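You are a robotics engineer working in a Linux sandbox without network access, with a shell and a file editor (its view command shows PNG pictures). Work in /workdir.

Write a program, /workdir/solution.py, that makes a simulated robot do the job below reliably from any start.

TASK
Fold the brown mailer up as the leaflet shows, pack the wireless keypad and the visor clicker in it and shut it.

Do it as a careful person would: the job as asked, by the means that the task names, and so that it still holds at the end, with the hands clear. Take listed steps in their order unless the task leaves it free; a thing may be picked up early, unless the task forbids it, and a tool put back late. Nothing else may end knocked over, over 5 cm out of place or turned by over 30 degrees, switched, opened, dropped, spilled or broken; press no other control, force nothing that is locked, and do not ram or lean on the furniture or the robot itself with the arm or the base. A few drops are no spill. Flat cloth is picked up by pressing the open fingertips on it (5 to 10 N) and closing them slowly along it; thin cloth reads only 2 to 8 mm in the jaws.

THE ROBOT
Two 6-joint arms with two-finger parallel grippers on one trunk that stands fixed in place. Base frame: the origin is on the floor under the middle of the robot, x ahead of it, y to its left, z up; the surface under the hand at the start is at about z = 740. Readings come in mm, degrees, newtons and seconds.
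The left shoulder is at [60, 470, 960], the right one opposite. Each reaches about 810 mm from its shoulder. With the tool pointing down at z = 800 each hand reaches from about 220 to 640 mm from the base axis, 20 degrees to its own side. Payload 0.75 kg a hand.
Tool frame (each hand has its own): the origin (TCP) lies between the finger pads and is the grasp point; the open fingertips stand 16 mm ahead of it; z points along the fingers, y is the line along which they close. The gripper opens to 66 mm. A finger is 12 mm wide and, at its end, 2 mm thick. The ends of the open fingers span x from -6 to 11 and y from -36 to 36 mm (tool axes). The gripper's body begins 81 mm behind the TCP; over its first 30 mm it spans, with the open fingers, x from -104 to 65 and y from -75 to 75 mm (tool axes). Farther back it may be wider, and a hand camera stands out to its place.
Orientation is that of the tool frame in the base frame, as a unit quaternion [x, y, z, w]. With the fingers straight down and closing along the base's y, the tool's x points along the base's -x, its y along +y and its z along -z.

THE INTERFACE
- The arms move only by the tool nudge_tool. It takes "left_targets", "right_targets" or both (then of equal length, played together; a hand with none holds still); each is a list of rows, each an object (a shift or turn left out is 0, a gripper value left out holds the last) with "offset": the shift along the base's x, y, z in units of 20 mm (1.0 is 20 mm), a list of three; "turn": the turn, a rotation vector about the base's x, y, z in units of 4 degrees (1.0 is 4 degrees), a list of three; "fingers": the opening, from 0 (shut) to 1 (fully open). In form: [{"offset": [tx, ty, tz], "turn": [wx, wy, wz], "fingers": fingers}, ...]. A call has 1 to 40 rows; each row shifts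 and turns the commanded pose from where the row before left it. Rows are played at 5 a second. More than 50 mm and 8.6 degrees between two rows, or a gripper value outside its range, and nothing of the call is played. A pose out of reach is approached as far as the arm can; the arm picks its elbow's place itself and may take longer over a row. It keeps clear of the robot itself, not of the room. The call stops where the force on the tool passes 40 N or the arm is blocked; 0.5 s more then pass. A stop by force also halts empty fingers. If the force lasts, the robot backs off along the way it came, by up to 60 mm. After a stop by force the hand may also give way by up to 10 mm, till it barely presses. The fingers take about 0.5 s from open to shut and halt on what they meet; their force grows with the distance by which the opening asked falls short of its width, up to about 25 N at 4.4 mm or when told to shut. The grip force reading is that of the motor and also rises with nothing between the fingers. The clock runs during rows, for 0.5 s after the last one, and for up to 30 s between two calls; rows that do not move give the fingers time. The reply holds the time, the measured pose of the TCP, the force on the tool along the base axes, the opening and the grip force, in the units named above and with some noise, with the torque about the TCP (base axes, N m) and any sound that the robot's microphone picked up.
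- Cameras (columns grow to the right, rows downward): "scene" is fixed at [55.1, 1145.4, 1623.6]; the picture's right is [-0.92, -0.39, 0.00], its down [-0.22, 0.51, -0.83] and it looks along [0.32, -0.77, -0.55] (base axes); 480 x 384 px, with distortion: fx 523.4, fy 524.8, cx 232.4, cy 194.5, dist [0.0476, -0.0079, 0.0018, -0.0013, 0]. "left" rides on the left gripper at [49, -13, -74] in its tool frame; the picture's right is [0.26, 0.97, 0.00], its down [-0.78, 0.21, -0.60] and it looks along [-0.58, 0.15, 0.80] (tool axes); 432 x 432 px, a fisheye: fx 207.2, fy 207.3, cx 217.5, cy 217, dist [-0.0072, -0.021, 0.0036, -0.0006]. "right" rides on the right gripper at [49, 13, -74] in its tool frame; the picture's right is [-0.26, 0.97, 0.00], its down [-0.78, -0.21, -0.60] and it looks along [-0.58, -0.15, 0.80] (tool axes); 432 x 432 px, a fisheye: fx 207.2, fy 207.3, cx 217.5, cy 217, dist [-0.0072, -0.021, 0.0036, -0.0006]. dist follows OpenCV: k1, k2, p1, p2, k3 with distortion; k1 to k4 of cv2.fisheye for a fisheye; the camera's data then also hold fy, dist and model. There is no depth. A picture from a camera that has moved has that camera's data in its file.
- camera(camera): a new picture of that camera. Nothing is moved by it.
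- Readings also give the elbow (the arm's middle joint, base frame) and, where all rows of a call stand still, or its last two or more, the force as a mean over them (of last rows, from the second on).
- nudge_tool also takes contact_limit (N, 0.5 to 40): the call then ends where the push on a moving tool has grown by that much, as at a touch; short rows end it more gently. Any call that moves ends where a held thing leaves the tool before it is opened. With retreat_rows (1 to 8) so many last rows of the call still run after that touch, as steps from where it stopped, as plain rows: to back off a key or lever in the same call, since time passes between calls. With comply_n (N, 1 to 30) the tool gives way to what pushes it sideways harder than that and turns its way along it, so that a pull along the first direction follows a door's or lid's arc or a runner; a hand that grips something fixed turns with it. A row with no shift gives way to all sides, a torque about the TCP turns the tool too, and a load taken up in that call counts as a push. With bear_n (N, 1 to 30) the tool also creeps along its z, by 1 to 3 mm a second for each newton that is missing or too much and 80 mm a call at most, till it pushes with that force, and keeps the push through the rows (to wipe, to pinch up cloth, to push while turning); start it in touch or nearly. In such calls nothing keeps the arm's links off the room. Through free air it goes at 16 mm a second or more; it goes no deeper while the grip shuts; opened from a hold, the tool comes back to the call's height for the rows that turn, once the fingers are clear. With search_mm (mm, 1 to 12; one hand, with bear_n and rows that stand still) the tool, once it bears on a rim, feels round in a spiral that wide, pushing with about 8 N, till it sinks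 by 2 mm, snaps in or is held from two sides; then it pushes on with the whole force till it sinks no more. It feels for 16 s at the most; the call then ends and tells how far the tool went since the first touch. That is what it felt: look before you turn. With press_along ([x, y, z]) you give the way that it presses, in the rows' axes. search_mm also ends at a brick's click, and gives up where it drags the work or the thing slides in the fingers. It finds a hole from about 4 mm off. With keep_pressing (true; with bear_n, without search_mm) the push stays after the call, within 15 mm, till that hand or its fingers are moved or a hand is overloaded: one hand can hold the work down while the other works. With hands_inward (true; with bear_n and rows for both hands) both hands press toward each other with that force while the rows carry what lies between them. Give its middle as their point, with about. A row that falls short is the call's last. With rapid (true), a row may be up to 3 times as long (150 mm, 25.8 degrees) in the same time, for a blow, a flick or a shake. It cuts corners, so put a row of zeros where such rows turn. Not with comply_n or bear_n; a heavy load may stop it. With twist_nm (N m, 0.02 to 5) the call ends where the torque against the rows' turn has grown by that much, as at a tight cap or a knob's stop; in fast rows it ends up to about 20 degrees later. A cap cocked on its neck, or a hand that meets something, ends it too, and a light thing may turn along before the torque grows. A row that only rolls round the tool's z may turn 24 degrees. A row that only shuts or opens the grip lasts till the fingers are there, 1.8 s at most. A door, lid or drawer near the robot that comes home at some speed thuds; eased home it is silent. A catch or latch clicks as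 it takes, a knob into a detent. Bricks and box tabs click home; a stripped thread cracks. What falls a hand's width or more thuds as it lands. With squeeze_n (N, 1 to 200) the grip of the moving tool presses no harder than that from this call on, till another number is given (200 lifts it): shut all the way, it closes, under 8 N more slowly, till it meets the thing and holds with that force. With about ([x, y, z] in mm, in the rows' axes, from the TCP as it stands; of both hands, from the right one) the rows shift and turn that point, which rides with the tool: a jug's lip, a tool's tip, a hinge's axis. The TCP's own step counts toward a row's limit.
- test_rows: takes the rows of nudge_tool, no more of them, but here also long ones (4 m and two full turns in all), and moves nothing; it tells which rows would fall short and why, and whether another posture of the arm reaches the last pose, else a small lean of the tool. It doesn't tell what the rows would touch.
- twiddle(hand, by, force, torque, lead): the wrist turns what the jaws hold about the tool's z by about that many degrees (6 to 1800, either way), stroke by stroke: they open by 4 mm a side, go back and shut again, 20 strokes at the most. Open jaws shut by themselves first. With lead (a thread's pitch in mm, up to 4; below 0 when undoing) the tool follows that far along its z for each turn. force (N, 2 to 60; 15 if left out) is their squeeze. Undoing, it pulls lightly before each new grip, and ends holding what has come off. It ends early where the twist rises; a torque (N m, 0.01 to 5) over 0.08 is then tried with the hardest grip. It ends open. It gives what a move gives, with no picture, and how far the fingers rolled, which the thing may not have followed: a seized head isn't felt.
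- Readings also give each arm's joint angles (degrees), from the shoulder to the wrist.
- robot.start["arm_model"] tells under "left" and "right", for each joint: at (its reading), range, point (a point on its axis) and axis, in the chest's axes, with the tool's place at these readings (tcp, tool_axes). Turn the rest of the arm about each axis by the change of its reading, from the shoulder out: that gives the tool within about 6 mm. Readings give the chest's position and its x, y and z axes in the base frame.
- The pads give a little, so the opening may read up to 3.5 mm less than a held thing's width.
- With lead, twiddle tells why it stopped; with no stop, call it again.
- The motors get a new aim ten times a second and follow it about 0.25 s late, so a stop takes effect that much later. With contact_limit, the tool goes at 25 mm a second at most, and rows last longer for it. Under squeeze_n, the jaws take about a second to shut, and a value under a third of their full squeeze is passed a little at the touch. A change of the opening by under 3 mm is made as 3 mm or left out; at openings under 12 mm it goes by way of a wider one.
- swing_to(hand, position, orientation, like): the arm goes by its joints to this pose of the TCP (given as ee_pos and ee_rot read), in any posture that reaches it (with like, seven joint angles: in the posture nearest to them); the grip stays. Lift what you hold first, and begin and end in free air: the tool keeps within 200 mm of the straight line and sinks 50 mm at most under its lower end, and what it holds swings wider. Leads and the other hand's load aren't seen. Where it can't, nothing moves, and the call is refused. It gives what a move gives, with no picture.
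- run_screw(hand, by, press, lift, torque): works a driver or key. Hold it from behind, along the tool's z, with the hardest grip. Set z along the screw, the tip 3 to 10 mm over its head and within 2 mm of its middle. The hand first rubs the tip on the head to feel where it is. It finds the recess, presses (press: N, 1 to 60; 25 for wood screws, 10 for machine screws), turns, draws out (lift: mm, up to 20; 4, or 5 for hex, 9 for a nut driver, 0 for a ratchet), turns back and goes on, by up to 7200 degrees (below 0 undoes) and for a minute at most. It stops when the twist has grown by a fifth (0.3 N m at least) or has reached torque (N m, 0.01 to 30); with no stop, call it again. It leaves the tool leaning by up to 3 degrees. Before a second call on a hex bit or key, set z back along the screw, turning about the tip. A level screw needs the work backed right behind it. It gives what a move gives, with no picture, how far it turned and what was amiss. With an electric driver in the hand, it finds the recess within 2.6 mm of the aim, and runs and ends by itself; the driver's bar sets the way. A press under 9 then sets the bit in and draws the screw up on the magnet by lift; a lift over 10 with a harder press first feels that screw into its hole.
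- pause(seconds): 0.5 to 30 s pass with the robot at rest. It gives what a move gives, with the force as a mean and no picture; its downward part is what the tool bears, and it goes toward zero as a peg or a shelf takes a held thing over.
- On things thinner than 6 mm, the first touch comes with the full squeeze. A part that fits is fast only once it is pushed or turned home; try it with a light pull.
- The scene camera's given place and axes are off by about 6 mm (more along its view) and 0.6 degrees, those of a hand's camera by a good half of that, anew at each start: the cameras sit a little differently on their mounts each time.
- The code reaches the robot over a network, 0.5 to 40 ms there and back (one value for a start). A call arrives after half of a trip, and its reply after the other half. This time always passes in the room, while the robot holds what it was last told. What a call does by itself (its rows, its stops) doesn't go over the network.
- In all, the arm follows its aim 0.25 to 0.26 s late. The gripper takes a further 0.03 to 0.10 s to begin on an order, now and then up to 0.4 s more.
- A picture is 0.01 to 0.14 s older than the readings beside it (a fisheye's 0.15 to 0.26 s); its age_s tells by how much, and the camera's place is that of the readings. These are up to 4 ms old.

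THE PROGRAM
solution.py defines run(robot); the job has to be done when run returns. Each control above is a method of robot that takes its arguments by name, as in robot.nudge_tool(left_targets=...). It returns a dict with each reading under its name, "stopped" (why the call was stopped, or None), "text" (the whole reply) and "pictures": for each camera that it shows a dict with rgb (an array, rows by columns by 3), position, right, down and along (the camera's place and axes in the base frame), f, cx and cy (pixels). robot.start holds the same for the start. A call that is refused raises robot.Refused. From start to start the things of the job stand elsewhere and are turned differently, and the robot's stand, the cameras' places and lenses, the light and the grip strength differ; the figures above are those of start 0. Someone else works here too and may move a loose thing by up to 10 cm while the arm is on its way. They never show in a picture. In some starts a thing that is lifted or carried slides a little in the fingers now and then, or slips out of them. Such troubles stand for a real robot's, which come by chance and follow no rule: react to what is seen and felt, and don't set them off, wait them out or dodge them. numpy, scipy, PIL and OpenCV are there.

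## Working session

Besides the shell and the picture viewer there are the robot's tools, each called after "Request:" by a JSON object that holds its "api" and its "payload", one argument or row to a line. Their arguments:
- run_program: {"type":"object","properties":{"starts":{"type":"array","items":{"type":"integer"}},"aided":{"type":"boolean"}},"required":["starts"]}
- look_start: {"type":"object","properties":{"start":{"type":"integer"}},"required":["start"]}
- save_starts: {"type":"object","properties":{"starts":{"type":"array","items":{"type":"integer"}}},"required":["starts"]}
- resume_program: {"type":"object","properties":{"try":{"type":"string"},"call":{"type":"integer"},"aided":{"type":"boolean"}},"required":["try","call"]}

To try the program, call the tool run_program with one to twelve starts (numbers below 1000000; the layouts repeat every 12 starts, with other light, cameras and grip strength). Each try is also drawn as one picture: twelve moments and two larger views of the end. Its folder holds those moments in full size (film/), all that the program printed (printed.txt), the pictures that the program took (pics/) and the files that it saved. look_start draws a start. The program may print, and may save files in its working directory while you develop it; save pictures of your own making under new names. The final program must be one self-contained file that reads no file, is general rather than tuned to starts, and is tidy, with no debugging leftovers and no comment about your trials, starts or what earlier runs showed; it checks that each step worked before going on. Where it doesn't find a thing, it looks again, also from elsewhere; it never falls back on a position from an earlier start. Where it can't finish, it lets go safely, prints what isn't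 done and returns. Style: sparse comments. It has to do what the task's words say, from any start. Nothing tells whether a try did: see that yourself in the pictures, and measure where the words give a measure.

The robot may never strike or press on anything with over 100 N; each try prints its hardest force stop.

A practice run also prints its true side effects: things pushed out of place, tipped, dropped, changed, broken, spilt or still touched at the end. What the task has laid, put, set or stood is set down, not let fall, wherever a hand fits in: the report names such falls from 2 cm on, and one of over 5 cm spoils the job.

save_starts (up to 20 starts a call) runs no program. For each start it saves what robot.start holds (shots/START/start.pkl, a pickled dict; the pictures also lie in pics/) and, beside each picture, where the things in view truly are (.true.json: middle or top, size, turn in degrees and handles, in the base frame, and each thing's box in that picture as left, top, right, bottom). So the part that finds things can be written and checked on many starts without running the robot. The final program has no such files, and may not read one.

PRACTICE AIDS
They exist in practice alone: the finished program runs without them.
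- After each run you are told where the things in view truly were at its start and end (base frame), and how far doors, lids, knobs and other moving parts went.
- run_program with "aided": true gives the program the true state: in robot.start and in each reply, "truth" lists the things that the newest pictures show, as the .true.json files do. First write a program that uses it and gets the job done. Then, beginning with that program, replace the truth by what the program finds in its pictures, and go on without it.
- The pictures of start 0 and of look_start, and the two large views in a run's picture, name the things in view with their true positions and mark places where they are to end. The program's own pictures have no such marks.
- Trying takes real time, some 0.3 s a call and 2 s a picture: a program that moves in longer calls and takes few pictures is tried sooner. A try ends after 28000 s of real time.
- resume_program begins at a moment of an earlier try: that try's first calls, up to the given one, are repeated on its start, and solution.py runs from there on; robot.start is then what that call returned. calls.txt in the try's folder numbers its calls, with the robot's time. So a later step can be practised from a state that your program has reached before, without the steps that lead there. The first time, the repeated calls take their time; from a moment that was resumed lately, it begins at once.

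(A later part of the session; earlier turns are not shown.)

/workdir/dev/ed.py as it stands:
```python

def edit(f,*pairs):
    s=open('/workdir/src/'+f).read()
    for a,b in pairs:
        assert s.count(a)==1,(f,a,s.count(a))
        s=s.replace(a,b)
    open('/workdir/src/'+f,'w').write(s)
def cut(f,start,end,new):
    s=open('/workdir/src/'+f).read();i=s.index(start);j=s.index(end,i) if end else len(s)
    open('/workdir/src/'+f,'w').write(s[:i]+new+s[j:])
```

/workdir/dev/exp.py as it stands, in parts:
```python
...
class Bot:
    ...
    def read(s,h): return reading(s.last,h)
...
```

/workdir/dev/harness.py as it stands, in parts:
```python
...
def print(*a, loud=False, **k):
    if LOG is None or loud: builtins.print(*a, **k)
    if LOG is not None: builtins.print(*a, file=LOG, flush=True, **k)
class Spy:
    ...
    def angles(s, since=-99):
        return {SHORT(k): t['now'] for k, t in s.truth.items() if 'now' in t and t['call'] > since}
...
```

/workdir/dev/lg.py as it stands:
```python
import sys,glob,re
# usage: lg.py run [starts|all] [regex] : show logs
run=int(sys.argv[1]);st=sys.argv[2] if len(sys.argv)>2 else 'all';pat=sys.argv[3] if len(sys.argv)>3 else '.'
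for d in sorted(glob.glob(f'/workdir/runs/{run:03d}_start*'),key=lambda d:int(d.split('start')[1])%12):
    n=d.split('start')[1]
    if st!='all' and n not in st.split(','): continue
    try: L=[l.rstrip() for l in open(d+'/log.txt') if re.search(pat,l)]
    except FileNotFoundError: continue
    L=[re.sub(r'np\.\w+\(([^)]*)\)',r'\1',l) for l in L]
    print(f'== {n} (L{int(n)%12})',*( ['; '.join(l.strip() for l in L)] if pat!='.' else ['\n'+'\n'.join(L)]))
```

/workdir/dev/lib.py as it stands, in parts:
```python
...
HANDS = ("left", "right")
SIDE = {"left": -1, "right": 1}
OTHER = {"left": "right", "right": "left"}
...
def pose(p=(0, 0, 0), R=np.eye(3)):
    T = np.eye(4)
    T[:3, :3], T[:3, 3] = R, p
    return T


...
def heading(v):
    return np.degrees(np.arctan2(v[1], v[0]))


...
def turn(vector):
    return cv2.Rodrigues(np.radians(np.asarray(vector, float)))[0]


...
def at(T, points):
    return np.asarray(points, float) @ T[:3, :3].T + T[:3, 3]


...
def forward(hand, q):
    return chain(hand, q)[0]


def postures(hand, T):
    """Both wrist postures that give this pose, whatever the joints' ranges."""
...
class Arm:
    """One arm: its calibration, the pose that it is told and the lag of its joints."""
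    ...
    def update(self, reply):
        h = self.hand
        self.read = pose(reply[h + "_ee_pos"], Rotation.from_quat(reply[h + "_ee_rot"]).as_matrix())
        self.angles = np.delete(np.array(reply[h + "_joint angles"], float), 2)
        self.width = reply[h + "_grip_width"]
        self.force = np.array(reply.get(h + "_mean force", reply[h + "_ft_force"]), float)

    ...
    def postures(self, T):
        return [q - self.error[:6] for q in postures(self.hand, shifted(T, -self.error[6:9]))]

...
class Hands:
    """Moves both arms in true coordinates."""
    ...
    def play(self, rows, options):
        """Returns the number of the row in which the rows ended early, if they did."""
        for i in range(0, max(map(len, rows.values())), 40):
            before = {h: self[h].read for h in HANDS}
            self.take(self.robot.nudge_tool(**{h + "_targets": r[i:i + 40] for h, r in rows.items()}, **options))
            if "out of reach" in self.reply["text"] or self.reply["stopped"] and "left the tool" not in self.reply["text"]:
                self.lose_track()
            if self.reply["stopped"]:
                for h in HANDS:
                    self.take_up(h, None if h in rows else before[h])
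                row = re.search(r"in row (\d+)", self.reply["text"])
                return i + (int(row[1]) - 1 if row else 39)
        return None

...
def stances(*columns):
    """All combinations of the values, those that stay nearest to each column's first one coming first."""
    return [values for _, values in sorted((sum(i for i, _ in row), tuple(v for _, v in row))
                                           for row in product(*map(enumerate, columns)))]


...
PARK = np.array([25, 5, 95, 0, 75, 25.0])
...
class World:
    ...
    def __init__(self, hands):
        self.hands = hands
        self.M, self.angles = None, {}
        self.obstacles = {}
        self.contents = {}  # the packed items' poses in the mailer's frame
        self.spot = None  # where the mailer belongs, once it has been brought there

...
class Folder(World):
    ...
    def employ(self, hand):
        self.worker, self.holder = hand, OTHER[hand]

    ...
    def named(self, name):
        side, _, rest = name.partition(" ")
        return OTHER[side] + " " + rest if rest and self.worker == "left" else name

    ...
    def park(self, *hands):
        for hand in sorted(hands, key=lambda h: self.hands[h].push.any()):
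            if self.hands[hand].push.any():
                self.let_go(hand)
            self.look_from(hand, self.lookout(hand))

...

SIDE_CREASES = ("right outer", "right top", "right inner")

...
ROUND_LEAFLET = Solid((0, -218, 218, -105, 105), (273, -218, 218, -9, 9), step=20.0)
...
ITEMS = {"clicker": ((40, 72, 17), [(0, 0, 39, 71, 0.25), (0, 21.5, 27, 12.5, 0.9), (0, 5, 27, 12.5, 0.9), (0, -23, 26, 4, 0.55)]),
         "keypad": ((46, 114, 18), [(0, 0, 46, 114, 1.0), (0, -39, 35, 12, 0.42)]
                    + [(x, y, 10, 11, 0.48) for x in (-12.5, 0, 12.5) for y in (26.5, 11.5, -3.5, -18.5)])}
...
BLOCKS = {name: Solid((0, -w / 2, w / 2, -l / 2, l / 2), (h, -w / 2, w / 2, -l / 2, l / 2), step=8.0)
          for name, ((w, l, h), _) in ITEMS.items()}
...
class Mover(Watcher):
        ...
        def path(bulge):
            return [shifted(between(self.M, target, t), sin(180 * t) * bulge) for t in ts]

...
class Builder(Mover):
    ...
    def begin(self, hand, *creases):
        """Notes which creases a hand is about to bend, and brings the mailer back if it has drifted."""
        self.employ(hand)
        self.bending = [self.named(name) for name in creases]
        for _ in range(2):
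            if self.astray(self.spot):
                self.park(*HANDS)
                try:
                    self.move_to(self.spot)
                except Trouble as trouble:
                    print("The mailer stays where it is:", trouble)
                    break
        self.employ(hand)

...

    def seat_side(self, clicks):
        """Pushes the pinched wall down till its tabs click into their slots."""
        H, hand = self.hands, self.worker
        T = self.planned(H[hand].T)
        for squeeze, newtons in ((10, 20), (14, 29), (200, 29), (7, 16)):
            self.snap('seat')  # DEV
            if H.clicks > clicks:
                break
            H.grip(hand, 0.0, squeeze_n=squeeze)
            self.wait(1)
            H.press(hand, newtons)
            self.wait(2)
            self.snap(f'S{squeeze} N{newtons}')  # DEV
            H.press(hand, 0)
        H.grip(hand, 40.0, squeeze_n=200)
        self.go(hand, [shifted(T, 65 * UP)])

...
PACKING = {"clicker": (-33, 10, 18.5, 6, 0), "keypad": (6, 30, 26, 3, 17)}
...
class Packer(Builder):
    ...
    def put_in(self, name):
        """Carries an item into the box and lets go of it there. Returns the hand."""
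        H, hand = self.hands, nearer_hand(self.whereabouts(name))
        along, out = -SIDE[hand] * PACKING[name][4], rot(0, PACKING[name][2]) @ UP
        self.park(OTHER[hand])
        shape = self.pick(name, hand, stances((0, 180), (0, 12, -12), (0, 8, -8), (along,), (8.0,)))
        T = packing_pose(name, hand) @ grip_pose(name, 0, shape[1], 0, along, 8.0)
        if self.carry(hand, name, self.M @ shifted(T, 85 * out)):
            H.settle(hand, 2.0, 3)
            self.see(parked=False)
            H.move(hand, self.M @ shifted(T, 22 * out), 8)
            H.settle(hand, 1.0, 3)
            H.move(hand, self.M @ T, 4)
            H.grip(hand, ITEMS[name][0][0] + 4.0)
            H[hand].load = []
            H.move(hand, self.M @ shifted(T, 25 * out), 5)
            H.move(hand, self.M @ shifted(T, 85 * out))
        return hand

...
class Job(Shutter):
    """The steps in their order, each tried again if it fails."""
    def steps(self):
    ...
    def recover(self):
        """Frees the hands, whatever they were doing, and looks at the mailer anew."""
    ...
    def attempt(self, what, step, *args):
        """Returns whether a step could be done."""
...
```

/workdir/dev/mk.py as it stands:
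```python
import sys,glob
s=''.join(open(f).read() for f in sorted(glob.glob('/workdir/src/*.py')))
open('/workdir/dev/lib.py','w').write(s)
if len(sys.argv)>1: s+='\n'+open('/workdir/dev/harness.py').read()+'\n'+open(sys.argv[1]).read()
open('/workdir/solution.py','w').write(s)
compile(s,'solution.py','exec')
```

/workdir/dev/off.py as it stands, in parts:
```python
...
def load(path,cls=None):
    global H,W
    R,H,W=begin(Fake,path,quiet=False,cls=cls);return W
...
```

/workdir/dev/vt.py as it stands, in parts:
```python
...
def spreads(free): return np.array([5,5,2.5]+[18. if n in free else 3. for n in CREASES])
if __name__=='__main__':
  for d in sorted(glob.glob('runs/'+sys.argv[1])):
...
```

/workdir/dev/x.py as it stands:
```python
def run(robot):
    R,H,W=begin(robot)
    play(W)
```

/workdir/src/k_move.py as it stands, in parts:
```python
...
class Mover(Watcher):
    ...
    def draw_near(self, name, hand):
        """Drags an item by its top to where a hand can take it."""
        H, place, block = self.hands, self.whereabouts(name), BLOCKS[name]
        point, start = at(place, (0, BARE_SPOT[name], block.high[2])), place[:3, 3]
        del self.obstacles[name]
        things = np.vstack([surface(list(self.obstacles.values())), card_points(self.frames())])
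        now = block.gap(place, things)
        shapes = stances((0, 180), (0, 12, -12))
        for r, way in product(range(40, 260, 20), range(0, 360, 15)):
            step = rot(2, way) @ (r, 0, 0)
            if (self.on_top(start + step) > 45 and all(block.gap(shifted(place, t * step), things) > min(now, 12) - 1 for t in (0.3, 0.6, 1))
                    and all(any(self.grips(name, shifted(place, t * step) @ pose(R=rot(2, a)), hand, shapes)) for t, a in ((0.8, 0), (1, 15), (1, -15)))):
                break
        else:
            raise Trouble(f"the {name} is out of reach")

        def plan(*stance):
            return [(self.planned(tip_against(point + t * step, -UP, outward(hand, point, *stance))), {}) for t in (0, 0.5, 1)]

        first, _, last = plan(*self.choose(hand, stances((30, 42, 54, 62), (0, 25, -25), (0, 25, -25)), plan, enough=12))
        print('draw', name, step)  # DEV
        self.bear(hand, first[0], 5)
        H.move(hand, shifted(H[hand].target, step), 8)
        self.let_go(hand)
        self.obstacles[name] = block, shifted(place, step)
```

```bash
cd /workdir && python3 - <<'E'
exec(open('dev/ed.py').read())
edit('m_pack.py',('''        self.employ(hand)
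        x *= SIDE[hand]
''','''        self.park(OTHER[hand])
        self.employ(hand)
        x *= SIDE[hand]
'''))
E
cat > dev/dry.py <<'E'
# dry run with perfect kinematics: python3 dev/dry.py RUN START [first last] [-r]
import sys;sys.path.insert(0,'/workdir/dev')
exec(open('/workdir/dev/lib.py').read());exec(open('/workdir/dev/harness.py').read())
import glob
class Bot:
    Refused=type('Refused',(Exception,),{})
    def __init__(s,C): s.T={h:forward(h,PARK) for h in HANDS};s.w={h:66. for h in HANDS};s.t=0;s.n=0;s.pics=0;s.thick=0;s.start=s.reply()
    def reply(s):
        r={'time':s.t,'text':'','stopped':None};s.n+=1
        for h in HANDS:
            q=postures(h,s.T[h])
            if not q: builtins.print('   !! commanded out of reach',h,s.T[h][:3,3]);q=[s.q[h]]
            s.__dict__.setdefault('q',{})[h]=q[0]
            r.update({h+'_ee_pos':s.T[h][:3,3],h+'_ee_rot':Rotation.from_matrix(s.T[h][:3,:3]).as_quat(),h+'_joint angles':np.insert(q[0],2,0),h+'_grip_width':max(s.w[h],s.thick),h+'_ft_force':[0,0,0]})
        return r
    def nudge_tool(s,**k):
        for h in HANDS:
            for row in k.get(h+'_targets',[]):
                assert norm(row.get('offset',0))*20<=50 and norm(row.get('turn',0))*4<=8.6 and 0<=row.get('fingers',0)<=1,row
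                s.T[h]=pose(s.T[h][:3,3]+20*np.array(row.get('offset',(0,0,0))),turn(4*np.array(row.get('turn',(0,0,0))))@s.T[h][:3,:3]);s.w[h]=66*row.get('fingers',s.w[h]/66)
        s.t+=.5+.2*max(len(k.get(h+'_targets',[])) for h in HANDS);return s.reply()
    def swing_to(s,hand,position,orientation,like): s.T[hand]=pose(position,Rotation.from_quat(orientation).as_matrix());return s.reply()
    def pause(s,seconds): s.t+=seconds;return s.reply()
Arm.lead=lambda s,q,way: forward(s.hand,q)
Hands.touch=lambda s,*a,**k: True
_grip=Hands.grip
def grip(s,hand,o,**k):
    c=sys._getframe(1).f_code.co_name;loc=sys._getframe(1).f_locals;w=_grip(s,hand,o,**k)
    if o==0 and c in('pick','carry'): s[hand].width=w=ITEMS[loc['name']][0][0]-1.5
    if o==0 and c=='move_to': w=9
    if c=='seat_side': s.clicks+=2
    return w
Hands.grip=grip
_move=Hands.move
def move(s,hand,*a,**k):
    w=s[hand].width;_move(s,hand,*a,**k)
    if sys._getframe(1).f_code.co_name=='pick': s[hand].width=w
Hands.move=move
def look(s,c): s.robot.pics+=1;return None
Hands.look=look
weigh=lambda *a: None
fit_mailer=lambda views,prior,spread: (prior,.8)
def find_item(name,views,around=None,radius=150,raised=0.):
    if raised:
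        x,y=W.fake.setdefault(name,[(PACKING[name][0],8),(PACKING[name][0],-25)] if name=='clicker' else [(6,20),(6,27)]).pop(0) if W.fake.get(name,1) else (6,27)
        return np.r_[at(W.M,(x,y,0))[:2],0]
    T=W.obstacles[name][1];return np.r_[T[:2,3],heading(T[:,0])]
class Dry(Job):
    fake={}
    def snap(s,*a): pass
    def failed(s,e): print('   ^',[f.name for f in traceback.extract_tb(e.__traceback__)][1:])
    def see_blank(s): s.hands.robot.pics+=4
    def hook(s,crease,way,*a):
        super().hook(crease,way,*a);s.angles[s.named({(0,1):'back',(0,-1):'front',(1,0):'right outer'}[tuple(way[:2])])]={1:8,-1:25,0:20}[way[1]]
def dry(run,start,first=1,last=99,recover=False,tweak=None):
    global W,H,R
    f=min(glob.glob(f'/workdir/runs/{run:03d}_start{start}/m/*.pkl'),key=lambda f:int(f.split('/')[-1][:-4]));C=pickle.load(open(f,'rb'))
    R=Bot(C);H=Hands(R);W=Dry(H);W.fake={};W.M,W.table=C['world']['M'],C['world']['table'];W.obstacles={k:(BLOCKS.get(k,ROUND_LEAFLET),T) for k,T in C['obstacles'].items()}
    for h in HANDS: H[h].error=C['arms'][h]['error'];H[h].goal=H[h].q
    for k,step in enumerate(W.steps()):
        if first<=k<=last:
            if tweak: tweak(k)
            t=time.process_time();ok=W.attempt(*step);print(f'-- {k} {step[0]} ok={ok} t={R.t:.0f} calls={R.n} pics={R.pics} cpu={time.process_time()-t:.1f}')
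            if not ok: break
            if recover: W.recover()
if __name__=='__main__':
    for st in sys.argv[2].split(','): print('=====',st);dry(int(sys.argv[1]),st,recover='-r' in sys.argv)
E
python3 dev/mk.py dev/x.py; timeout 500 python3 dev/dry.py 55 12 2>&1 | sed 's/np.float64//g' | tail -70
```

```text
===== 12
spot [386. -22.] -91.0
aside keypad (542, -344, 0) (0, 0, 0)
slide [-125.    0.    3.] [ 70. -10.   3.] (0, 0)
  slid [array([-0.,  0., -0.]), array([-0., -0., -0.])]
-- 1 bring the mailer within reach ok=True t=63 calls=41 pics=21 cpu=7.6
  hook z 7.0 in -2.0 up -2.0 6.0
-- 2 raise the back wall ok=True t=130 calls=67 pics=27 cpu=0.9
  hook z 7.0 in -2.0 up -2.0 6.0
-- 3 raise the front wall ok=True t=216 calls=98 pics=35 cpu=1.3
-- 4 turn the left ears in ok=True t=280 calls=123 pics=41 cpu=0.8
-- 5 turn the right ears in ok=True t=351 calls=152 pics=47 cpu=1.0
  hook z 7.0 in -2.0 up -2.0 6.0
-- 6 roll the right side wall in ok=True t=529 calls=228 pics=59 cpu=2.0
  hook z 7.0 in -2.0 up -2.0 6.0
-- 7 roll the left side wall in ok=True t=717 calls=310 pics=73 cpu=2.2
-- 8 bring the box near ok=True t=747 calls=323 pics=75 cpu=0.6
  packed clicker -33.0 8.0
  packed clicker -33.0 -25.0
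-- 9 pack the clicker ok=True t=792 calls=350 pics=84 cpu=0.7
  packed keypad 6.000000000000001 20.0
  packed keypad 6.000000000000001 27.0
-- 10 pack the keypad ok=True t=847 calls=378 pics=93 cpu=1.6
-- 11 fold the left wing ok=True t=901 calls=396 pics=98 cpu=1.3
  choose left ((-5, 6), 25, 24, 208) 3.6
  tuck grip 0.0
-- 12 fold the tuck ok=True t=962 calls=420 pics=102 cpu=3.0
-- 13 fold the right wing ok=True t=995 calls=432 pics=105 cpu=0.6
-- 14 shut the lid ok=True t=1091 calls=488 pics=110 cpu=8.5
```

```bash
cd /workdir && (timeout 560 python3 dev/dry.py 55 13,14,15,16,17 > /tmp/o1 2>&1 & timeout 560 python3 dev/dry.py 55 18,19,20,21,22,23 > /tmp/o2 2>&1; wait); cat /tmp/o1 /tmp/o2 | sed 's/np.float64//g' | grep -v "hook z\|packed\|slid \|ok=True\|tuck grip" | cut -c1-170
```

```text
===== 13
spot [390. -40.] -91.0
Traceback (most recent call last):
  File "/workdir/dev/dry.py", line 67, in <module>
    for st in sys.argv[2].split(','): print('=====',st);dry(int(sys.argv[1]),st,recover='-r' in sys.argv)
                                                        ~~~^^^^^^^^^^^^^^^^^^^^^^^^^^^^^^^^^^^^^^^^^^^^^^
  File "/workdir/dev/dry.py", line 63, in dry
    t=time.process_time();ok=W.attempt(*step);print(f'-- {k} {step[0]} ok={ok} t={R.t:.0f} calls={R.n} pics={R.pics} cpu={time.process_time()-t:.1f}')
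                             ~~~~~~~~~^^^^^^^
  File "<string>", line 2336, in attempt
  File "<string>", line 1592, in make_room
  File "<string>", line 1604, in clear
  File "<string>", line 1405, in whereabouts
  File "/workdir/dev/dry.py", line 47, in find_item
    T=W.obstacles[name][1];return np.r_[T[:2,3],heading(T[:,0])]
      ~~~~~~~~~~~^^^^^^
KeyError: 'clicker'
===== 18
spot [386. -22.] -91.0
aside keypad (554, -236, 0) (0, 0, 0)
slide [-125.    0.    3.] [125.   0.   3.] (0, 0)
  choose left ((-5, 6), 25, 24, 208) 3.6
===== 19
spot [386. -22.] -91.0
aside clicker (434, 256, 60) (180, 0, 0)
aside keypad (542, -308, 150) (0, 0, 0)
slide [-70. -10.   3.] [125.   0.   3.] (0, 1)
  choose left ((-5, 6), 25, 24, 208) 3.6
===== 20
spot [382. -10.] -91.0
aside keypad (578, -188, 90) (0, 0, 0)
slide [-125.    0.    3.] [125.   0.   3.] (0, 0)
  choose left ((-5, 6), 25, 24, 208) 3.6
===== 21
spot [386. -22.] -91.0
Traceback (most recent call last):
  File "/workdir/dev/dry.py", line 67, in <module>
    for st in sys.argv[2].split(','): print('=====',st);dry(int(sys.argv[1]),st,recover='-r' in sys.argv)
                                                        ~~~^^^^^^^^^^^^^^^^^^^^^^^^^^^^^^^^^^^^^^^^^^^^^^
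  File "/workdir/dev/dry.py", line 63, in dry
    t=time.process_time();ok=W.attempt(*step);print(f'-- {k} {step[0]} ok={ok} t={R.t:.0f} calls={R.n} pics={R.pics} cpu={time.process_time()-t:.1f}')
                             ~~~~~~~~~^^^^^^^
  File "<string>", line 2336, in attempt
  File "<string>", line 1592, in make_room
  File "<string>", line 1604, in clear
  File "<string>", line 1405, in whereabouts
  File "/workdir/dev/dry.py", line 47, in find_item
    T=W.obstacles[name][1];return np.r_[T[:2,3],heading(T[:,0])]
      ~~~~~~~~~~~^^^^^^
KeyError: 'clicker'
```

```bash
cd /workdir && python3 dev/lg.py 55 13,21 'item' | cut -c1-700; python3 - <<'E'
s=open('dev/dry.py').read()
s=s.replace("    for h in HANDS: H[h].error","    for g in sorted(glob.glob(os.path.dirname(f)+'/*.pkl'),key=lambda f:int(f.split('/')[-1][:-4]))[1:3]:\n        for k,T in pickle.load(open(g,'rb'))['obstacles'].items(): W.obstacles.setdefault(k,(BLOCKS.get(k),T))\n    for h in HANDS: H[h].error")
open('dev/dry.py','w').write(s)
E
(timeout 560 python3 dev/dry.py 55 13,14,15,16 > /tmp/o1 2>&1 & timeout 560 python3 dev/dry.py 55 17,21,22,23 > /tmp/o2 2>&1; wait); cat /tmp/o1 /tmp/o2 | sed 's/np.float64//g' | grep -v "hook z\|packed\|slid \|ok=True\|tuck grip" | cut -c1-170 | uniq
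```

```text
== 13 (L1) item clicker [1038.    78.9  -10. ] [0.49, 0.63]; item keypad [ 247.9 -276.6 -182. ] [0.8, 0.55]; item clicker [700.6 195.8 -21.4] [0.8, 0.65]; item clicker [636.2 196.2 -14.5] [0.54, 0.48]; item keypad [ 361.6 -353.2  -11.9] [0.15, 0.22]; item clicker [871.5 -29.6 -34.3] [0.53, 0.65]; item keypad [ 343.3 -201.7  -22.1] [0.23, 0.38]; item clicker [872.9 -30.2 -34.3] [0.53, 0.65]; item keypad [ 350.4 -213.3  -14. ] [0.14, 0.45]; item clicker [829.2   0.  -36.6] [0.54, 0.54]; item keypad [ 359.5 -218.    -7. ] [0.2, 0.44]; item clicker [877.8 -33.8 -33.5] [0.54, 0.65]; item keypad [ 356.8 -217.4  -10.6] [0.17, 0.47]; item clicker [875.7 -32.5 -33.6] [0.54, 0.65]; item keypad [ 353.2
== 21 (L9) item clicker [296.1 335.9  23.1] [0.52, 0.6]; item keypad [ 498.7 -305.6 -142.8] [0.85, 0.55]; item clicker [302.  352.2 117.6] [0.9, 0.89]; item clicker [301.9 352.4 117.4] [0.93, 0.0]; item keypad [ 498.  -306.2 -143.1] [0.91, 0.46]; item keypad [ 499.1 -306.6 -142.8] [0.82, 0.43]; item clicker [479.4 216.1 122.3] [0.0, 0.46]; item keypad [ 493.8 -342.5   90.2] [0.91, 0.48]; item clicker [302.2 352.5 117.9] [0.93, 0.0]; item keypad [ 493.3 -342.3   90. ] [0.78, 0.45]
===== 13
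spot [390. -40.] -91.0
slide [-70. -10.   3.] [125.   0.   3.] (0, 0)
  choose left ((0, 0), 43, 79, 38) 12.4
  choose left (42, 25, 0) 13.5
draw clicker [-173.9  -46.6    0. ]
Trying to pack the keypad: the right hand has no room
   ^ ['pack', 'put_in', 'pick', 'draw_near', 'choose']
  choose left ((-5, 6), 25, 24, 208) 3.6
  choose left (-45, 63, -24, -45) 3.1
===== 14
spot [390. -28.] -91.0
aside keypad (338, -308, 60) (0, 0, 0)
slide [-125.    0.    3.] [125.   0.   3.] (0, 0)
draw clicker [-84.9  84.9   0. ]
  choose left ((-5, 6), 25, 24, 208) 3.6
  choose left (-35, 63, -24, -45) 4.4
===== 15
spot [374.   8.] -91.0
slide [-70. -10.   3.] [112.  85.   3.] (0, 0)
draw clicker [-70.7  70.7   0. ]
  choose left ((-5, 6), 25, 24, 208) 3.6
===== 16
spot [386. -22.] -91.0
aside keypad (554, -248, 0) (0, 0, 0)
slide [-125.    0.    3.] [125.   0.   3.] (0, 0)
  choose left ((-5, 6), 25, 24, 208) 3.6
===== 17
spot [386. -22.] -91.0
aside keypad (554, -236, 0) (0, 0, 0)
slide [-70. -10.   3.] [125.   0.   3.] (0, 0)
  choose left ((-5, 6), 25, 24, 208) 3.6
===== 21
spot [386. -22.] -91.0
aside keypad (506, -344, 90) (0, 0, 0)
slide [-70. -10.   3.] [125.   0.   3.] (0, 0)
  choose left ((-5, 6), 25, 24, 208) 3.6
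===== 22
spot [390. -34.] -91.0
aside keypad (338, -308, 60) (0, 0, 0)
slide [-70. -10.   3.] [125.   0.   3.] (0, 0)
draw clicker [-30.  52.   0.]
  choose left ((-5, 6), 25, 24, 208) 3.6
  choose left (-35, 63, -24, -45) 4.4
===== 23
spot [378. -22.] -89.0
aside keypad (554, -236, 0) (0, 0, 0)
slide [-100.  178.    3.] [112.  85.   3.] (0, 0)
  choose left (-16, -10, -45) -4.4
  choose left (-10, -10, -30) 2.6
  choose left ((-5, 6), 25, 24, 208) 3.6
```

```bash
cd /workdir && python3 - <<'E'
exec(open('dev/ed.py').read())
edit('k_move.py',('stances((30, 42, 54, 62), (0, 25, -25), (0, 25, -25))','stances((30, 42, 54, 15, 62, 0), (0, 25, -25), (0, 25, -25))'))
E
python3 dev/mk.py dev/x.py; timeout 560 python3 dev/dry.py 55 13 -r 2>&1 | sed 's/np.float64//g' | grep -v "hook z\|packed\|slid \|tuck grip" | cut -c1-170 | uniq
```

```text
===== 13
spot [390. -40.] -91.0
slide [-70. -10.   3.] [125.   0.   3.] (0, 0)
-- 1 bring the mailer within reach ok=True t=37 calls=24 pics=14 cpu=1.2
  choose left ((0, 0), 43, 79, 38) 12.4
-- 2 raise the back wall ok=True t=109 calls=52 pics=25 cpu=0.8
-- 3 raise the front wall ok=True t=210 calls=91 pics=38 cpu=1.0
-- 4 turn the left ears in ok=True t=280 calls=118 pics=49 cpu=0.8
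-- 5 turn the right ears in ok=True t=359 calls=150 pics=60 cpu=0.7
-- 6 roll the right side wall in ok=True t=562 calls=238 pics=79 cpu=2.0
-- 7 roll the left side wall in ok=True t=756 calls=322 pics=98 cpu=2.2
-- 8 bring the box near ok=True t=761 calls=324 pics=103 cpu=0.0
  choose left (42, 25, 0) 13.5
draw clicker [-173.9  -46.6    0. ]
-- 9 pack the clicker ok=True t=838 calls=362 pics=117 cpu=1.4
  choose right (0, -25, 25) -4.0
draw keypad [40.  0.  0.]
-- 10 pack the keypad ok=True t=914 calls=403 pics=131 cpu=0.6
-- 11 fold the left wing ok=True t=978 calls=426 pics=141 cpu=1.0
  choose left ((-5, 6), 25, 24, 208) 3.6
-- 12 fold the tuck ok=True t=1044 calls=452 pics=150 cpu=1.4
  choose left ((-5, 6), 25, 24, 208) 3.6
-- 13 fold the right wing ok=True t=1106 calls=476 pics=160 cpu=7.3
  choose left (-45, 63, -24, -45) 3.1
-- 14 shut the lid ok=True t=1209 calls=535 pics=170 cpu=0.9
```

```bash
cd /workdir && sed -i 's/stances((30, 42, 54, 15, 62, 0), /stances((30, 42, 54, 10, 62, -18), /' src/k_move.py && python3 dev/mk.py dev/x.py; timeout 560 python3 dev/dry.py 55 13 2>&1 | grep -B2 "draw k"
```

```text
-- 9 pack the clicker ok=True t=762 calls=329 pics=75 cpu=1.4
  choose right (-18, 0, 0) 14.9
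draw keypad [40.  0.  0.]
```

Request:
{"api": "run_program", "payload": {
  "starts": [72,73,74,75,76,77,78,79,80,81,82,83],
  "aided": true
}}

```text
start 72: the program ran to its end; ended at 1980 s after 1305 calls; force stops 1, the hardest at 40 N; side effects: none; picture: runs/066_start72/film.png
truly, at the start (base frame, mm): brown mailer middle [348.0, 23.0, 741.0], turned -118.0 degrees; wireless keypad middle [548.0, -341.0, 749.0], turned 74.0 degrees; brown mailer inside top [352.0, 21.0, 743.0], turned -118.0 degrees; visor clicker middle [426.0, 338.0, 748.0], turned -137.0 degrees; brown mailer right back ear middle [372.0, -114.0, 741.0], turned to 0.0 degrees (shut 90.0, open 0.0); brown mailer right outer wall middle [292.0, -82.0, 741.0], turned to -0.0 degrees (shut 90.0, open 0.0); brown mailer right wall top middle [276.0, -112.0, 741.0], turned to 0.0 degrees (shut 90.0, open 0.0); brown mailer right inner wall middle [261.0, -141.0, 741.0], turned to 0.0 degrees (shut 90.0, open 0.0); brown mailer right lid wing middle [454.0, -146.0, 741.0], turned to 0.0 degrees (shut 90.0, open 0.0); brown mailer back wall middle [425.0, -18.0, 741.0], turned to -0.0 degrees (shut 90.0, open 0.0); brown mailer right front ear middle [221.0, -34.0, 741.0], turned to -0.0 degrees (shut 90.0, open 0.0); brown mailer lid middle [500.0, -58.0, 741.0], turned to -0.0 degrees (shut 90.0, open 0.0); brown mailer front wall middle [272.0, 64.0, 741.0], turned to 0.0 degrees (shut 90.0, open 0.0); brown mailer left front ear middle [324.0, 160.0, 741.0], turned to -0.0 degrees (shut 90.0, open 0.0); brown mailer left outer wall middle [404.0, 128.0, 741.0], turned to -0.0 degrees (shut 90.0, open 0.0); brown mailer left wall top middle [420.0, 158.0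, 741.0], turned to 0.0 degrees (shut 90.0, open 0.0)
truly, at the end (base frame, mm): brown mailer left wall top middle [332.0, 83.0, 802.0], turned to 93.5 degrees (shut 90.0, open 0.0); brown mailer right wall top middle [327.0, -87.0, 802.0], turned to 92.2 degrees (shut 90.0, open 0.0); brown mailer left outer wall middle [332.0, 87.0, 772.0], turned to 89.6 degrees (shut 90.0, open 0.0); brown mailer left lid wing middle [332.0, 76.0, 778.0], turned to 89.0 degrees (shut 90.0, open 0.0); brown mailer left inner wall middle [331.0, 80.0, 772.0], turned to 85.9 degrees (shut 90.0, open 0.0); brown mailer right outer wall middle [327.0, -90.0, 772.0], turned to 89.6 degrees (shut 90.0, open 0.0); brown mailer right lid wing middle [328.0, -79.0, 778.0], turned to 89.0 degrees (shut 90.0, open 0.0); brown mailer right inner wall middle [327.0, -83.0, 772.0], turned to 87.1 degrees (shut 90.0, open 0.0); brown mailer lid middle [330.0, -2.0, 800.0], turned to 91.5 degrees (shut 90.0, open 0.0); brown mailer front wall middle [273.0, 0.0, 772.0], turned to 89.4 degrees (shut 90.0, open 0.0); brown mailer back wall middle [385.0, -3.0, 772.0], turned to 90.9 degrees (shut 90.0, open 0.0); mailer leaflet middle [654.0, 365.0, 873.0], turned -90.0 degrees
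truly, parts that move: brown mailer right back ear turns from 90 (shut) to 0 (open) degrees: 0 at the start, 0 to 144.7 on the way, 89.5 at the end; brown mailer right outer wall turns from 90 (shut) to 0 (open) degrees: -0 at the start, -0.1 to 90.5 on the way, 89.6 at the end; brown mailer right wall top turns from 90 (shut) to 0 (open) degrees: 0 at the start, -0.6 to 95 on the way, 92.2 at the end; brown mailer right inner wall turns from 90 (shut) to 0 (open) degrees: 0 at the start, -0.2 to 110.1 on the way, 87.1 at the end; brown mailer right lid wing turns from 90 (shut) to 0 (open) degrees: 0 at the start, -1.4 to 145.9 on the way, 89 at the end; brown mailer back wall turns from 90 (shut) to 0 (open) degrees: -0 at the start, -0 to 132.6 on the way, 90.9 at the end; brown mailer right front ear turns from 90 (shut) to 0 (open) degrees: -0 at the start, -77.6 to 147.1 on the way, 89.5 at the end; brown mailer lid turns from 90 (shut) to 0 (open) degrees: -0 at the start, -3.4 to 91.5 on the way, 91.5 at the end
done, t 1980 cpu 90 stops 5 retries 4

start 73: the program ran to its end; ended at 3144 s after 2253 calls; force stops 1, the hardest at 40 N; side effects: none; picture: runs/066_start73/film.png
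truly, at the start (base frame, mm): brown mailer middle [441.0, 10.0, 741.0], turned -153.0 degrees; wireless keypad middle [246.0, -273.0, 749.0], turned 178.0 degrees; brown mailer inside top [443.0, 6.0, 743.0], turned -153.0 degrees; visor clicker middle [696.0, 204.0, 748.0], turned -20.0 degrees; brown mailer right back ear middle [383.0, -116.0, 741.0], turned to 0.0 degrees (shut 90.0, open 0.0); brown mailer right inner wall middle [276.0, -75.0, 741.0], turned to 0.0 degrees (shut 90.0, open 0.0); brown mailer right wall top middle [305.0, -60.0, 741.0], turned to 0.0 degrees (shut 90.0, open 0.0); brown mailer right lid wing middle [432.0, -189.0, 741.0], turned to 0.0 degrees (shut 90.0, open 0.0); brown mailer right outer wall middle [335.0, -45.0, 741.0], turned to -0.0 degrees (shut 90.0, open 0.0); brown mailer back wall middle [481.0, -67.0, 741.0], turned to -0.0 degrees (shut 90.0, open 0.0); brown mailer right front ear middle [304.0, 36.0, 741.0], turned to -0.0 degrees (shut 90.0, open 0.0); brown mailer lid middle [520.0, -143.0, 741.0], turned to -0.0 degrees (shut 90.0, open 0.0); brown mailer tuck flap middle [558.0, -216.0, 741.0], turned to -0.0 degrees (shut 90.0, open 0.0); brown mailer front wall middle [402.0, 87.0, 741.0], turned to 0.0 degrees (shut 90.0, open 0.0); brown mailer left lid wing middle [609.0, -98.0, 741.0], turned to 0.0 degrees (shut 90.0, open 0.0); brown mailer left back ear middle [578.0, -16.0, 741.0], turned to 0.0 degrees (shut 90.0, open 0.0)
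truly, at the end (base frame, mm): brown mailer middle [366.0, -112.0, 741.0], turned -111.0 degrees; wireless keypad middle [388.0, -143.0, 752.0], turned -21.0 degrees; brown mailer inside top [369.0, -113.0, 743.0], turned -111.0 degrees; visor clicker middle [366.0, -78.0, 751.0], turned 159.0 degrees; brown mailer right lid wing middle [362.0, -198.0, 854.0], turned to 79.1 degrees (shut 90.0, open 0.0); brown mailer tuck flap middle [379.0, -117.0, 918.0], turned to 65.7 degrees (shut 90.0, open 0.0); brown mailer right wall top middle [335.0, -192.0, 803.0], turned to 89.3 degrees (shut 90.0, open 0.0); brown mailer lid middle [411.0, -129.0, 857.0], turned to 9.1 degrees (shut 90.0, open 0.0); brown mailer right outer wall middle [334.0, -195.0, 772.0], turned to 89.5 degrees (shut 90.0, open 0.0); brown mailer right inner wall middle [337.0, -188.0, 773.0], turned to 90.0 degrees (shut 90.0, open 0.0); brown mailer back wall middle [419.0, -132.0, 772.0], turned to 89.6 degrees (shut 90.0, open 0.0); brown mailer left lid wing middle [421.0, -43.0, 854.0], turned to 71.5 degrees (shut 90.0, open 0.0); brown mailer front wall middle [313.0, -92.0, 772.0], turned to 90.0 degrees (shut 90.0, open 0.0); brown mailer left wall top middle [396.0, -32.0, 802.0], turned to 93.2 degrees (shut 90.0, open 0.0); brown mailer left outer wall middle [397.0, -29.0, 772.0], turned to 89.6 degrees (shut 90.0, open 0.0); brown mailer left inner wall middle [395.0, -36.0, 772.0], turned to 86.2 degrees (shut 90.0, open 0.0)
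truly, parts that move: brown mailer right back ear turns from 90 (shut) to 0 (open) degrees: 0 at the start, 0 to 145.2 on the way, 89.5 at the end; brown mailer right inner wall turns from 90 (shut) to 0 (open) degrees: 0 at the start, -1.6 to 110.4 on the way, 90 at the end; brown mailer right wall top turns from 90 (shut) to 0 (open) degrees: 0 at the start, -0.5 to 98.6 on the way, 89.3 at the end; brown mailer right lid wing turns from 90 (shut) to 0 (open) degrees: 0 at the start, -7.5 to 136.6 on the way, 79.1 at the end; brown mailer right outer wall turns from 90 (shut) to 0 (open) degrees: -0 at the start, -0.4 to 90.4 on the way, 89.5 at the end; brown mailer back wall turns from 90 (shut) to 0 (open) degrees: -0 at the start, -0 to 133.8 on the way, 89.6 at the end; brown mailer right front ear turns from 90 (shut) to 0 (open) degrees: -0 at the start, -75.6 to 146.1 on the way, 89.5 at the end; brown mailer lid turns from 90 (shut) to 0 (open) degrees: -0 at the start, -5.1 to 26 on the way, 9.1 at the end
FAILED step 14 shut the lid at call 2253 t 3141

start 74: the program ran to its end; ended at 2785 s after 1894 calls; force stops 0; side effects: none; picture: runs/066_start74/film.png
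truly, at the start (base frame, mm): brown mailer middle [429.0, -14.0, 741.0], turned -140.0 degrees; wireless keypad middle [366.0, -286.0, 749.0], turned -157.0 degrees; brown mailer inside top [431.0, -17.0, 743.0], turned -140.0 degrees; visor clicker middle [715.0, 193.0, 748.0], turned -56.0 degrees; brown mailer right back ear middle [399.0, -150.0, 741.0], turned to 0.0 degrees (shut 90.0, open 0.0); brown mailer right lid wing middle [463.0, -211.0, 741.0], turned to 0.0 degrees (shut 90.0, open 0.0); brown mailer right wall top middle [311.0, -112.0, 741.0], turned to 0.0 degrees (shut 90.0, open 0.0); brown mailer right outer wall middle [337.0, -90.0, 741.0], turned to -0.0 degrees (shut 90.0, open 0.0); brown mailer right inner wall middle [286.0, -133.0, 741.0], turned to 0.0 degrees (shut 90.0, open 0.0); brown mailer back wall middle [485.0, -81.0, 741.0], turned to -0.0 degrees (shut 90.0, open 0.0); brown mailer lid middle [539.0, -146.0, 741.0], turned to -0.0 degrees (shut 90.0, open 0.0); brown mailer right front ear middle [289.0, -19.0, 741.0], turned to -0.0 degrees (shut 90.0, open 0.0); brown mailer tuck flap middle [592.0, -209.0, 741.0], turned to -0.0 degrees (shut 90.0, open 0.0); brown mailer front wall middle [373.0, 53.0, 741.0], turned to 0.0 degrees (shut 90.0, open 0.0); brown mailer left back ear middle [568.0, -9.0, 741.0], turned to 0.0 degrees (shut 90.0, open 0.0); brown mailer left lid wing middle [616.0, -83.0, 741.0], turned to 0.0 degrees (shut 90.0, open 0.0)
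truly, at the end (base frame, mm): brown mailer middle [374.0, -131.0, 741.0], turned -114.0 degrees; wireless keypad middle [393.0, -164.0, 752.0], turned -24.0 degrees; brown mailer inside top [377.0, -133.0, 743.0], turned -114.0 degrees; visor clicker middle [374.0, -97.0, 751.0], turned 154.0 degrees; brown mailer right lid wing middle [364.0, -221.0, 854.0], turned to 66.4 degrees (shut 90.0, open 0.0); brown mailer tuck flap middle [386.0, -136.0, 918.0], turned to 65.3 degrees (shut 90.0, open 0.0); brown mailer right wall top middle [339.0, -209.0, 802.0], turned to 93.9 degrees (shut 90.0, open 0.0); brown mailer lid middle [418.0, -150.0, 857.0], turned to 9.8 degrees (shut 90.0, open 0.0); brown mailer right outer wall middle [338.0, -212.0, 772.0], turned to 89.6 degrees (shut 90.0, open 0.0); brown mailer right inner wall middle [341.0, -205.0, 772.0], turned to 85.5 degrees (shut 90.0, open 0.0); brown mailer back wall middle [426.0, -154.0, 772.0], turned to 89.6 degrees (shut 90.0, open 0.0); brown mailer left lid wing middle [434.0, -63.0, 854.0], turned to 65.5 degrees (shut 90.0, open 0.0); brown mailer front wall middle [322.0, -108.0, 772.0], turned to 89.9 degrees (shut 90.0, open 0.0); brown mailer left wall top middle [408.0, -53.0, 802.0], turned to 93.8 degrees (shut 90.0, open 0.0); brown mailer left inner wall middle [406.0, -56.0, 772.0], turned to 85.5 degrees (shut 90.0, open 0.0); brown mailer left outer wall middle [409.0, -50.0, 772.0], turned to 89.6 degrees (shut 90.0, open 0.0)
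truly, parts that move: brown mailer right back ear turns from 90 (shut) to 0 (open) degrees: 0 at the start, 0 to 145.8 on the way, 89.5 at the end; brown mailer right lid wing turns from 90 (shut) to 0 (open) degrees: 0 at the start, -2.1 to 141.8 on the way, 66.4 at the end; brown mailer right wall top turns from 90 (shut) to 0 (open) degrees: 0 at the start, -0.1 to 98.4 on the way, 93.9 at the end; brown mailer right outer wall turns from 90 (shut) to 0 (open) degrees: -0 at the start, -0.1 to 90.4 on the way, 89.6 at the end; brown mailer right inner wall turns from 90 (shut) to 0 (open) degrees: 0 at the start, -0.1 to 104.3 on the way, 85.5 at the end; brown mailer back wall turns from 90 (shut) to 0 (open) degrees: -0 at the start, -0 to 132.4 on the way, 89.6 at the end; brown mailer lid turns from 90 (shut) to 0 (open) degrees: -0 at the start, -3.7 to 26.7 on the way, 9.8 at the end; brown mailer right front ear turns from 90 (shut) to 0 (open) degrees: -0 at the start, -74.6 to 146.7 on the way, 89.5 at the end
FAILED step 14 shut the lid at call 1894 t 2782

start 75: the program ran to its end; ended at 1752 s after 1244 calls; force stops 0; side effects: wj mailer right roll is still touched; picture: runs/066_start75/film.png
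truly, at the start (base frame, mm): brown mailer middle [339.0, -68.0, 741.0], turned -140.0 degrees; wireless keypad middle [284.0, -339.0, 749.0], turned 80.0 degrees; brown mailer inside top [341.0, -71.0, 743.0], turned -140.0 degrees; visor clicker middle [663.0, 124.0, 748.0], turned -143.0 degrees; brown mailer tuck flap middle [502.0, -263.0, 741.0], turned to -0.0 degrees (shut 90.0, open 0.0); brown mailer right lid wing middle [374.0, -265.0, 741.0], turned to 0.0 degrees (shut 90.0, open 0.0); brown mailer lid middle [450.0, -200.0, 741.0], turned to -0.0 degrees (shut 90.0, open 0.0); brown mailer left lid wing middle [526.0, -137.0, 741.0], turned to 0.0 degrees (shut 90.0, open 0.0); brown mailer back wall middle [395.0, -135.0, 741.0], turned to -0.0 degrees (shut 90.0, open 0.0); brown mailer right back ear middle [310.0, -205.0, 741.0], turned to 0.0 degrees (shut 90.0, open 0.0); brown mailer left back ear middle [478.0, -63.0, 741.0], turned to 0.0 degrees (shut 90.0, open 0.0); brown mailer right outer wall middle [248.0, -145.0, 741.0], turned to -0.0 degrees (shut 90.0, open 0.0); brown mailer right wall top middle [222.0, -167.0, 741.0], turned to 0.0 degrees (shut 90.0, open 0.0); brown mailer right inner wall middle [196.0, -188.0, 741.0], turned to 0.0 degrees (shut 90.0, open 0.0); brown mailer left outer wall middle [430.0, 8.0, 741.0], turned to -0.0 degrees (shut 90.0, open 0.0); brown mailer left wall top middle [456.0, 30.0, 741.0], turned to 0.0 degrees (shut 90.0, open 0.0)
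truly, at the end (base frame, mm): brown mailer middle [363.0, 10.0, 742.0], turned -90.0 degrees; wireless keypad middle [284.0, -339.0, 749.0], turned 80.0 degrees; brown mailer inside top [367.0, 10.0, 743.0], turned -90.0 degrees; visor clicker middle [663.0, 124.0, 748.0], turned -143.0 degrees; brown mailer right wall top middle [362.0, -75.0, 802.0], turned to 94.9 degrees (shut 90.0, open 0.0); brown mailer right outer wall middle [362.0, -78.0, 772.0], turned to 89.6 degrees (shut 90.0, open 0.0); brown mailer right inner wall middle [362.0, -72.0, 772.0], turned to 84.7 degrees (shut 90.0, open 0.0); brown mailer right front ear middle [331.0, -75.0, 771.0], turned to 89.5 degrees (shut 90.0, open 0.0); brown mailer right lid wing middle [419.0, -90.0, 858.0], turned to -0.7 degrees (shut 90.0, open 0.0); brown mailer back wall middle [419.0, 10.0, 772.0], turned to 89.9 degrees (shut 90.0, open 0.0); brown mailer lid middle [420.0, 9.0, 858.0], turned to -0.4 degrees (shut 90.0, open 0.0); brown mailer front wall middle [306.0, 10.0, 772.0], turned to 89.8 degrees (shut 90.0, open 0.0); brown mailer tuck flap middle [421.0, 9.0, 939.0], turned to -0.0 degrees (shut 90.0, open 0.0); brown mailer left wall top middle [363.0, 95.0, 803.0], turned to 87.9 degrees (shut 90.0, open 0.0); brown mailer left inner wall middle [363.0, 91.0, 773.0], turned to 91.4 degrees (shut 90.0, open 0.0); brown mailer left back ear middle [395.0, 95.0, 771.0], turned to 89.5 degrees (shut 90.0, open 0.0)
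truly, parts that move: brown mailer tuck flap turns from 90 (shut) to 0 (open) degrees: -0 at the start, -0 to -0 on the way, -0 at the end; brown mailer right lid wing turns from 90 (shut) to 0 (open) degrees: 0 at the start, -1.4 to 0.2 on the way, -0.7 at the end; brown mailer lid turns from 90 (shut) to 0 (open) degrees: -0 at the start, -3.7 to 0.1 on the way, -0.4 at the end; brown mailer left lid wing turns from 90 (shut) to 0 (open) degrees: 0 at the start, 0 to 0.3 on the way, 0.1 at the end; brown mailer back wall turns from 90 (shut) to 0 (open) degrees: -0 at the start, -0 to 133.5 on the way, 89.9 at the end; brown mailer right back ear turns from 90 (shut) to 0 (open) degrees: 0 at the start, -0.2 to 140.9 on the way, 89.5 at the end; brown mailer left back ear turns from 90 (shut) to 0 (open) degrees: 0 at the start, -0.1 to 140.1 on the way, 89.5 at the end; brown mailer right outer wall turns from 90 (shut) to 0 (open) degrees: -0 at the start, -0.2 to 90.4 on the way, 89.6 at the end
FAILED step 7 roll the left side wall in at call 1244 t 1751

start 76: the program ran to its end; ended at 2514 s after 1716 calls; force stops 1, the hardest at 43 N; side effects: wj mailer lid is still touched; wj mailer flap is still touched; picture: runs/066_start76/film.png
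truly, at the start (base frame, mm): brown mailer middle [313.0, 128.0, 741.0], turned -108.0 degrees; wireless keypad middle [417.0, -181.0, 749.0], turned 27.0 degrees; brown mailer inside top [316.0, 127.0, 743.0], turned -108.0 degrees; visor clicker middle [473.0, 342.0, 748.0], turned -16.0 degrees; brown mailer right inner wall middle [254.0, -48.0, 741.0], turned to 0.0 degrees (shut 90.0, open 0.0); brown mailer right wall top middle [265.0, -17.0, 741.0], turned to 0.0 degrees (shut 90.0, open 0.0); brown mailer right outer wall middle [275.0, 15.0, 741.0], turned to -0.0 degrees (shut 90.0, open 0.0); brown mailer left inner wall middle [371.0, 305.0, 741.0], turned to 0.0 degrees (shut 90.0, open 0.0); brown mailer left wall top middle [360.0, 274.0, 741.0], turned to 0.0 degrees (shut 90.0, open 0.0); brown mailer right back ear middle [360.0, -3.0, 741.0], turned to 0.0 degrees (shut 90.0, open 0.0); brown mailer left outer wall middle [350.0, 241.0, 741.0], turned to -0.0 degrees (shut 90.0, open 0.0); brown mailer right front ear middle [197.0, 51.0, 741.0], turned to -0.0 degrees (shut 90.0, open 0.0); brown mailer left back ear middle [428.0, 206.0, 741.0], turned to 0.0 degrees (shut 90.0, open 0.0); brown mailer left front ear middle [266.0, 260.0, 741.0], turned to -0.0 degrees (shut 90.0, open 0.0); brown mailer right lid wing middle [446.0, -20.0, 741.0], turned to 0.0 degrees (shut 90.0, open 0.0); brown mailer back wall middle [395.0, 101.0, 741.0], turned to -0.0 degrees (shut 90.0, open 0.0)
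truly, at the end (base frame, mm): brown mailer middle [271.0, -3.0, 745.0], turned -93.0 degrees; wireless keypad middle [303.0, -8.0, 753.0], turned -3.0 degrees; brown mailer inside top [276.0, -4.0, 746.0], turned -93.0 degrees; visor clicker middle [260.0, 40.0, 755.0], turned 177.0 degrees; brown mailer lid middle [325.0, -6.0, 857.0], turned to 9.0 degrees (shut 90.0, open 0.0); brown mailer right lid wing middle [299.0, -84.0, 855.0], turned to 83.5 degrees (shut 90.0, open 0.0); brown mailer tuck flap middle [295.0, -5.0, 900.0], turned to 108.7 degrees (shut 90.0, open 0.0); brown mailer right wall top middle [270.0, -89.0, 805.0], turned to 91.1 degrees (shut 90.0, open 0.0); brown mailer back wall middle [329.0, -6.0, 772.0], turned to 90.1 degrees (shut 90.0, open 0.0); brown mailer right inner wall middle [269.0, -85.0, 775.0], turned to 88.3 degrees (shut 90.0, open 0.0); brown mailer right back ear middle [300.0, -90.0, 772.0], turned to 89.5 degrees (shut 90.0, open 0.0); brown mailer right outer wall middle [269.0, -92.0, 775.0], turned to 89.6 degrees (shut 90.0, open 0.0); brown mailer right front ear middle [237.0, -87.0, 775.0], turned to 89.5 degrees (shut 90.0, open 0.0); brown mailer front wall middle [217.0, 0.0, 778.0], turned to 90.0 degrees (shut 90.0, open 0.0); brown mailer left lid wing middle [309.0, 80.0, 856.0], turned to 67.7 degrees (shut 90.0, open 0.0); brown mailer left wall top middle [279.0, 82.0, 805.0], turned to 94.0 degrees (shut 90.0, open 0.0)
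truly, parts that move: brown mailer right inner wall turns from 90 (shut) to 0 (open) degrees: 0 at the start, -0.2 to 110.4 on the way, 88.3 at the end; brown mailer right wall top turns from 90 (shut) to 0 (open) degrees: 0 at the start, -0.6 to 97.8 on the way, 91.1 at the end; brown mailer right outer wall turns from 90 (shut) to 0 (open) degrees: -0 at the start, -0.9 to 90.5 on the way, 89.6 at the end; brown mailer left inner wall turns from 90 (shut) to 0 (open) degrees: 0 at the start, -0.2 to 104.6 on the way, 85.3 at the end; brown mailer left wall top turns from 90 (shut) to 0 (open) degrees: 0 at the start, 0 to 99.6 on the way, 94 at the end; brown mailer right back ear turns from 90 (shut) to 0 (open) degrees: 0 at the start, 0 to 144 on the way, 89.5 at the end; brown mailer left outer wall turns from 90 (shut) to 0 (open) degrees: -0 at the start, -0.1 to 90.4 on the way, 89.6 at the end; brown mailer right front ear turns from 90 (shut) to 0 (open) degrees: -0 at the start, -76.1 to 148 on the way, 89.5 at the end
FAILED step 14 shut the lid at call 1716 t 2514

start 77: the program ran to its end; ended at 2811 s after 1904 calls; force stops 1, the hardest at 40 N; side effects: none; picture: runs/066_start77/film.png
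truly, at the start (base frame, mm): brown mailer middle [357.0, 73.0, 741.0], turned -106.0 degrees; wireless keypad middle [471.0, -181.0, 749.0], turned -104.0 degrees; brown mailer inside top [360.0, 72.0, 743.0], turned -106.0 degrees; visor clicker middle [456.0, 426.0, 748.0], turned -152.0 degrees; brown mailer right outer wall middle [324.0, -41.0, 741.0], turned to -0.0 degrees (shut 90.0, open 0.0); brown mailer left inner wall middle [407.0, 252.0, 741.0], turned to 0.0 degrees (shut 90.0, open 0.0); brown mailer right wall top middle [315.0, -74.0, 741.0], turned to 0.0 degrees (shut 90.0, open 0.0); brown mailer right back ear middle [409.0, -56.0, 741.0], turned to 0.0 degrees (shut 90.0, open 0.0); brown mailer right inner wall middle [306.0, -106.0, 741.0], turned to 0.0 degrees (shut 90.0, open 0.0); brown mailer left wall top middle [398.0, 220.0, 741.0], turned to 0.0 degrees (shut 90.0, open 0.0); brown mailer right front ear middle [244.0, -9.0, 741.0], turned to -0.0 degrees (shut 90.0, open 0.0); brown mailer left outer wall middle [389.0, 188.0, 741.0], turned to -0.0 degrees (shut 90.0, open 0.0); brown mailer back wall middle [440.0, 50.0, 741.0], turned to -0.0 degrees (shut 90.0, open 0.0); brown mailer left front ear middle [304.0, 202.0, 741.0], turned to -0.0 degrees (shut 90.0, open 0.0); brown mailer right lid wing middle [496.0, -69.0, 741.0], turned to 0.0 degrees (shut 90.0, open 0.0); brown mailer left back ear middle [469.0, 156.0, 741.0], turned to 0.0 degrees (shut 90.0, open 0.0)
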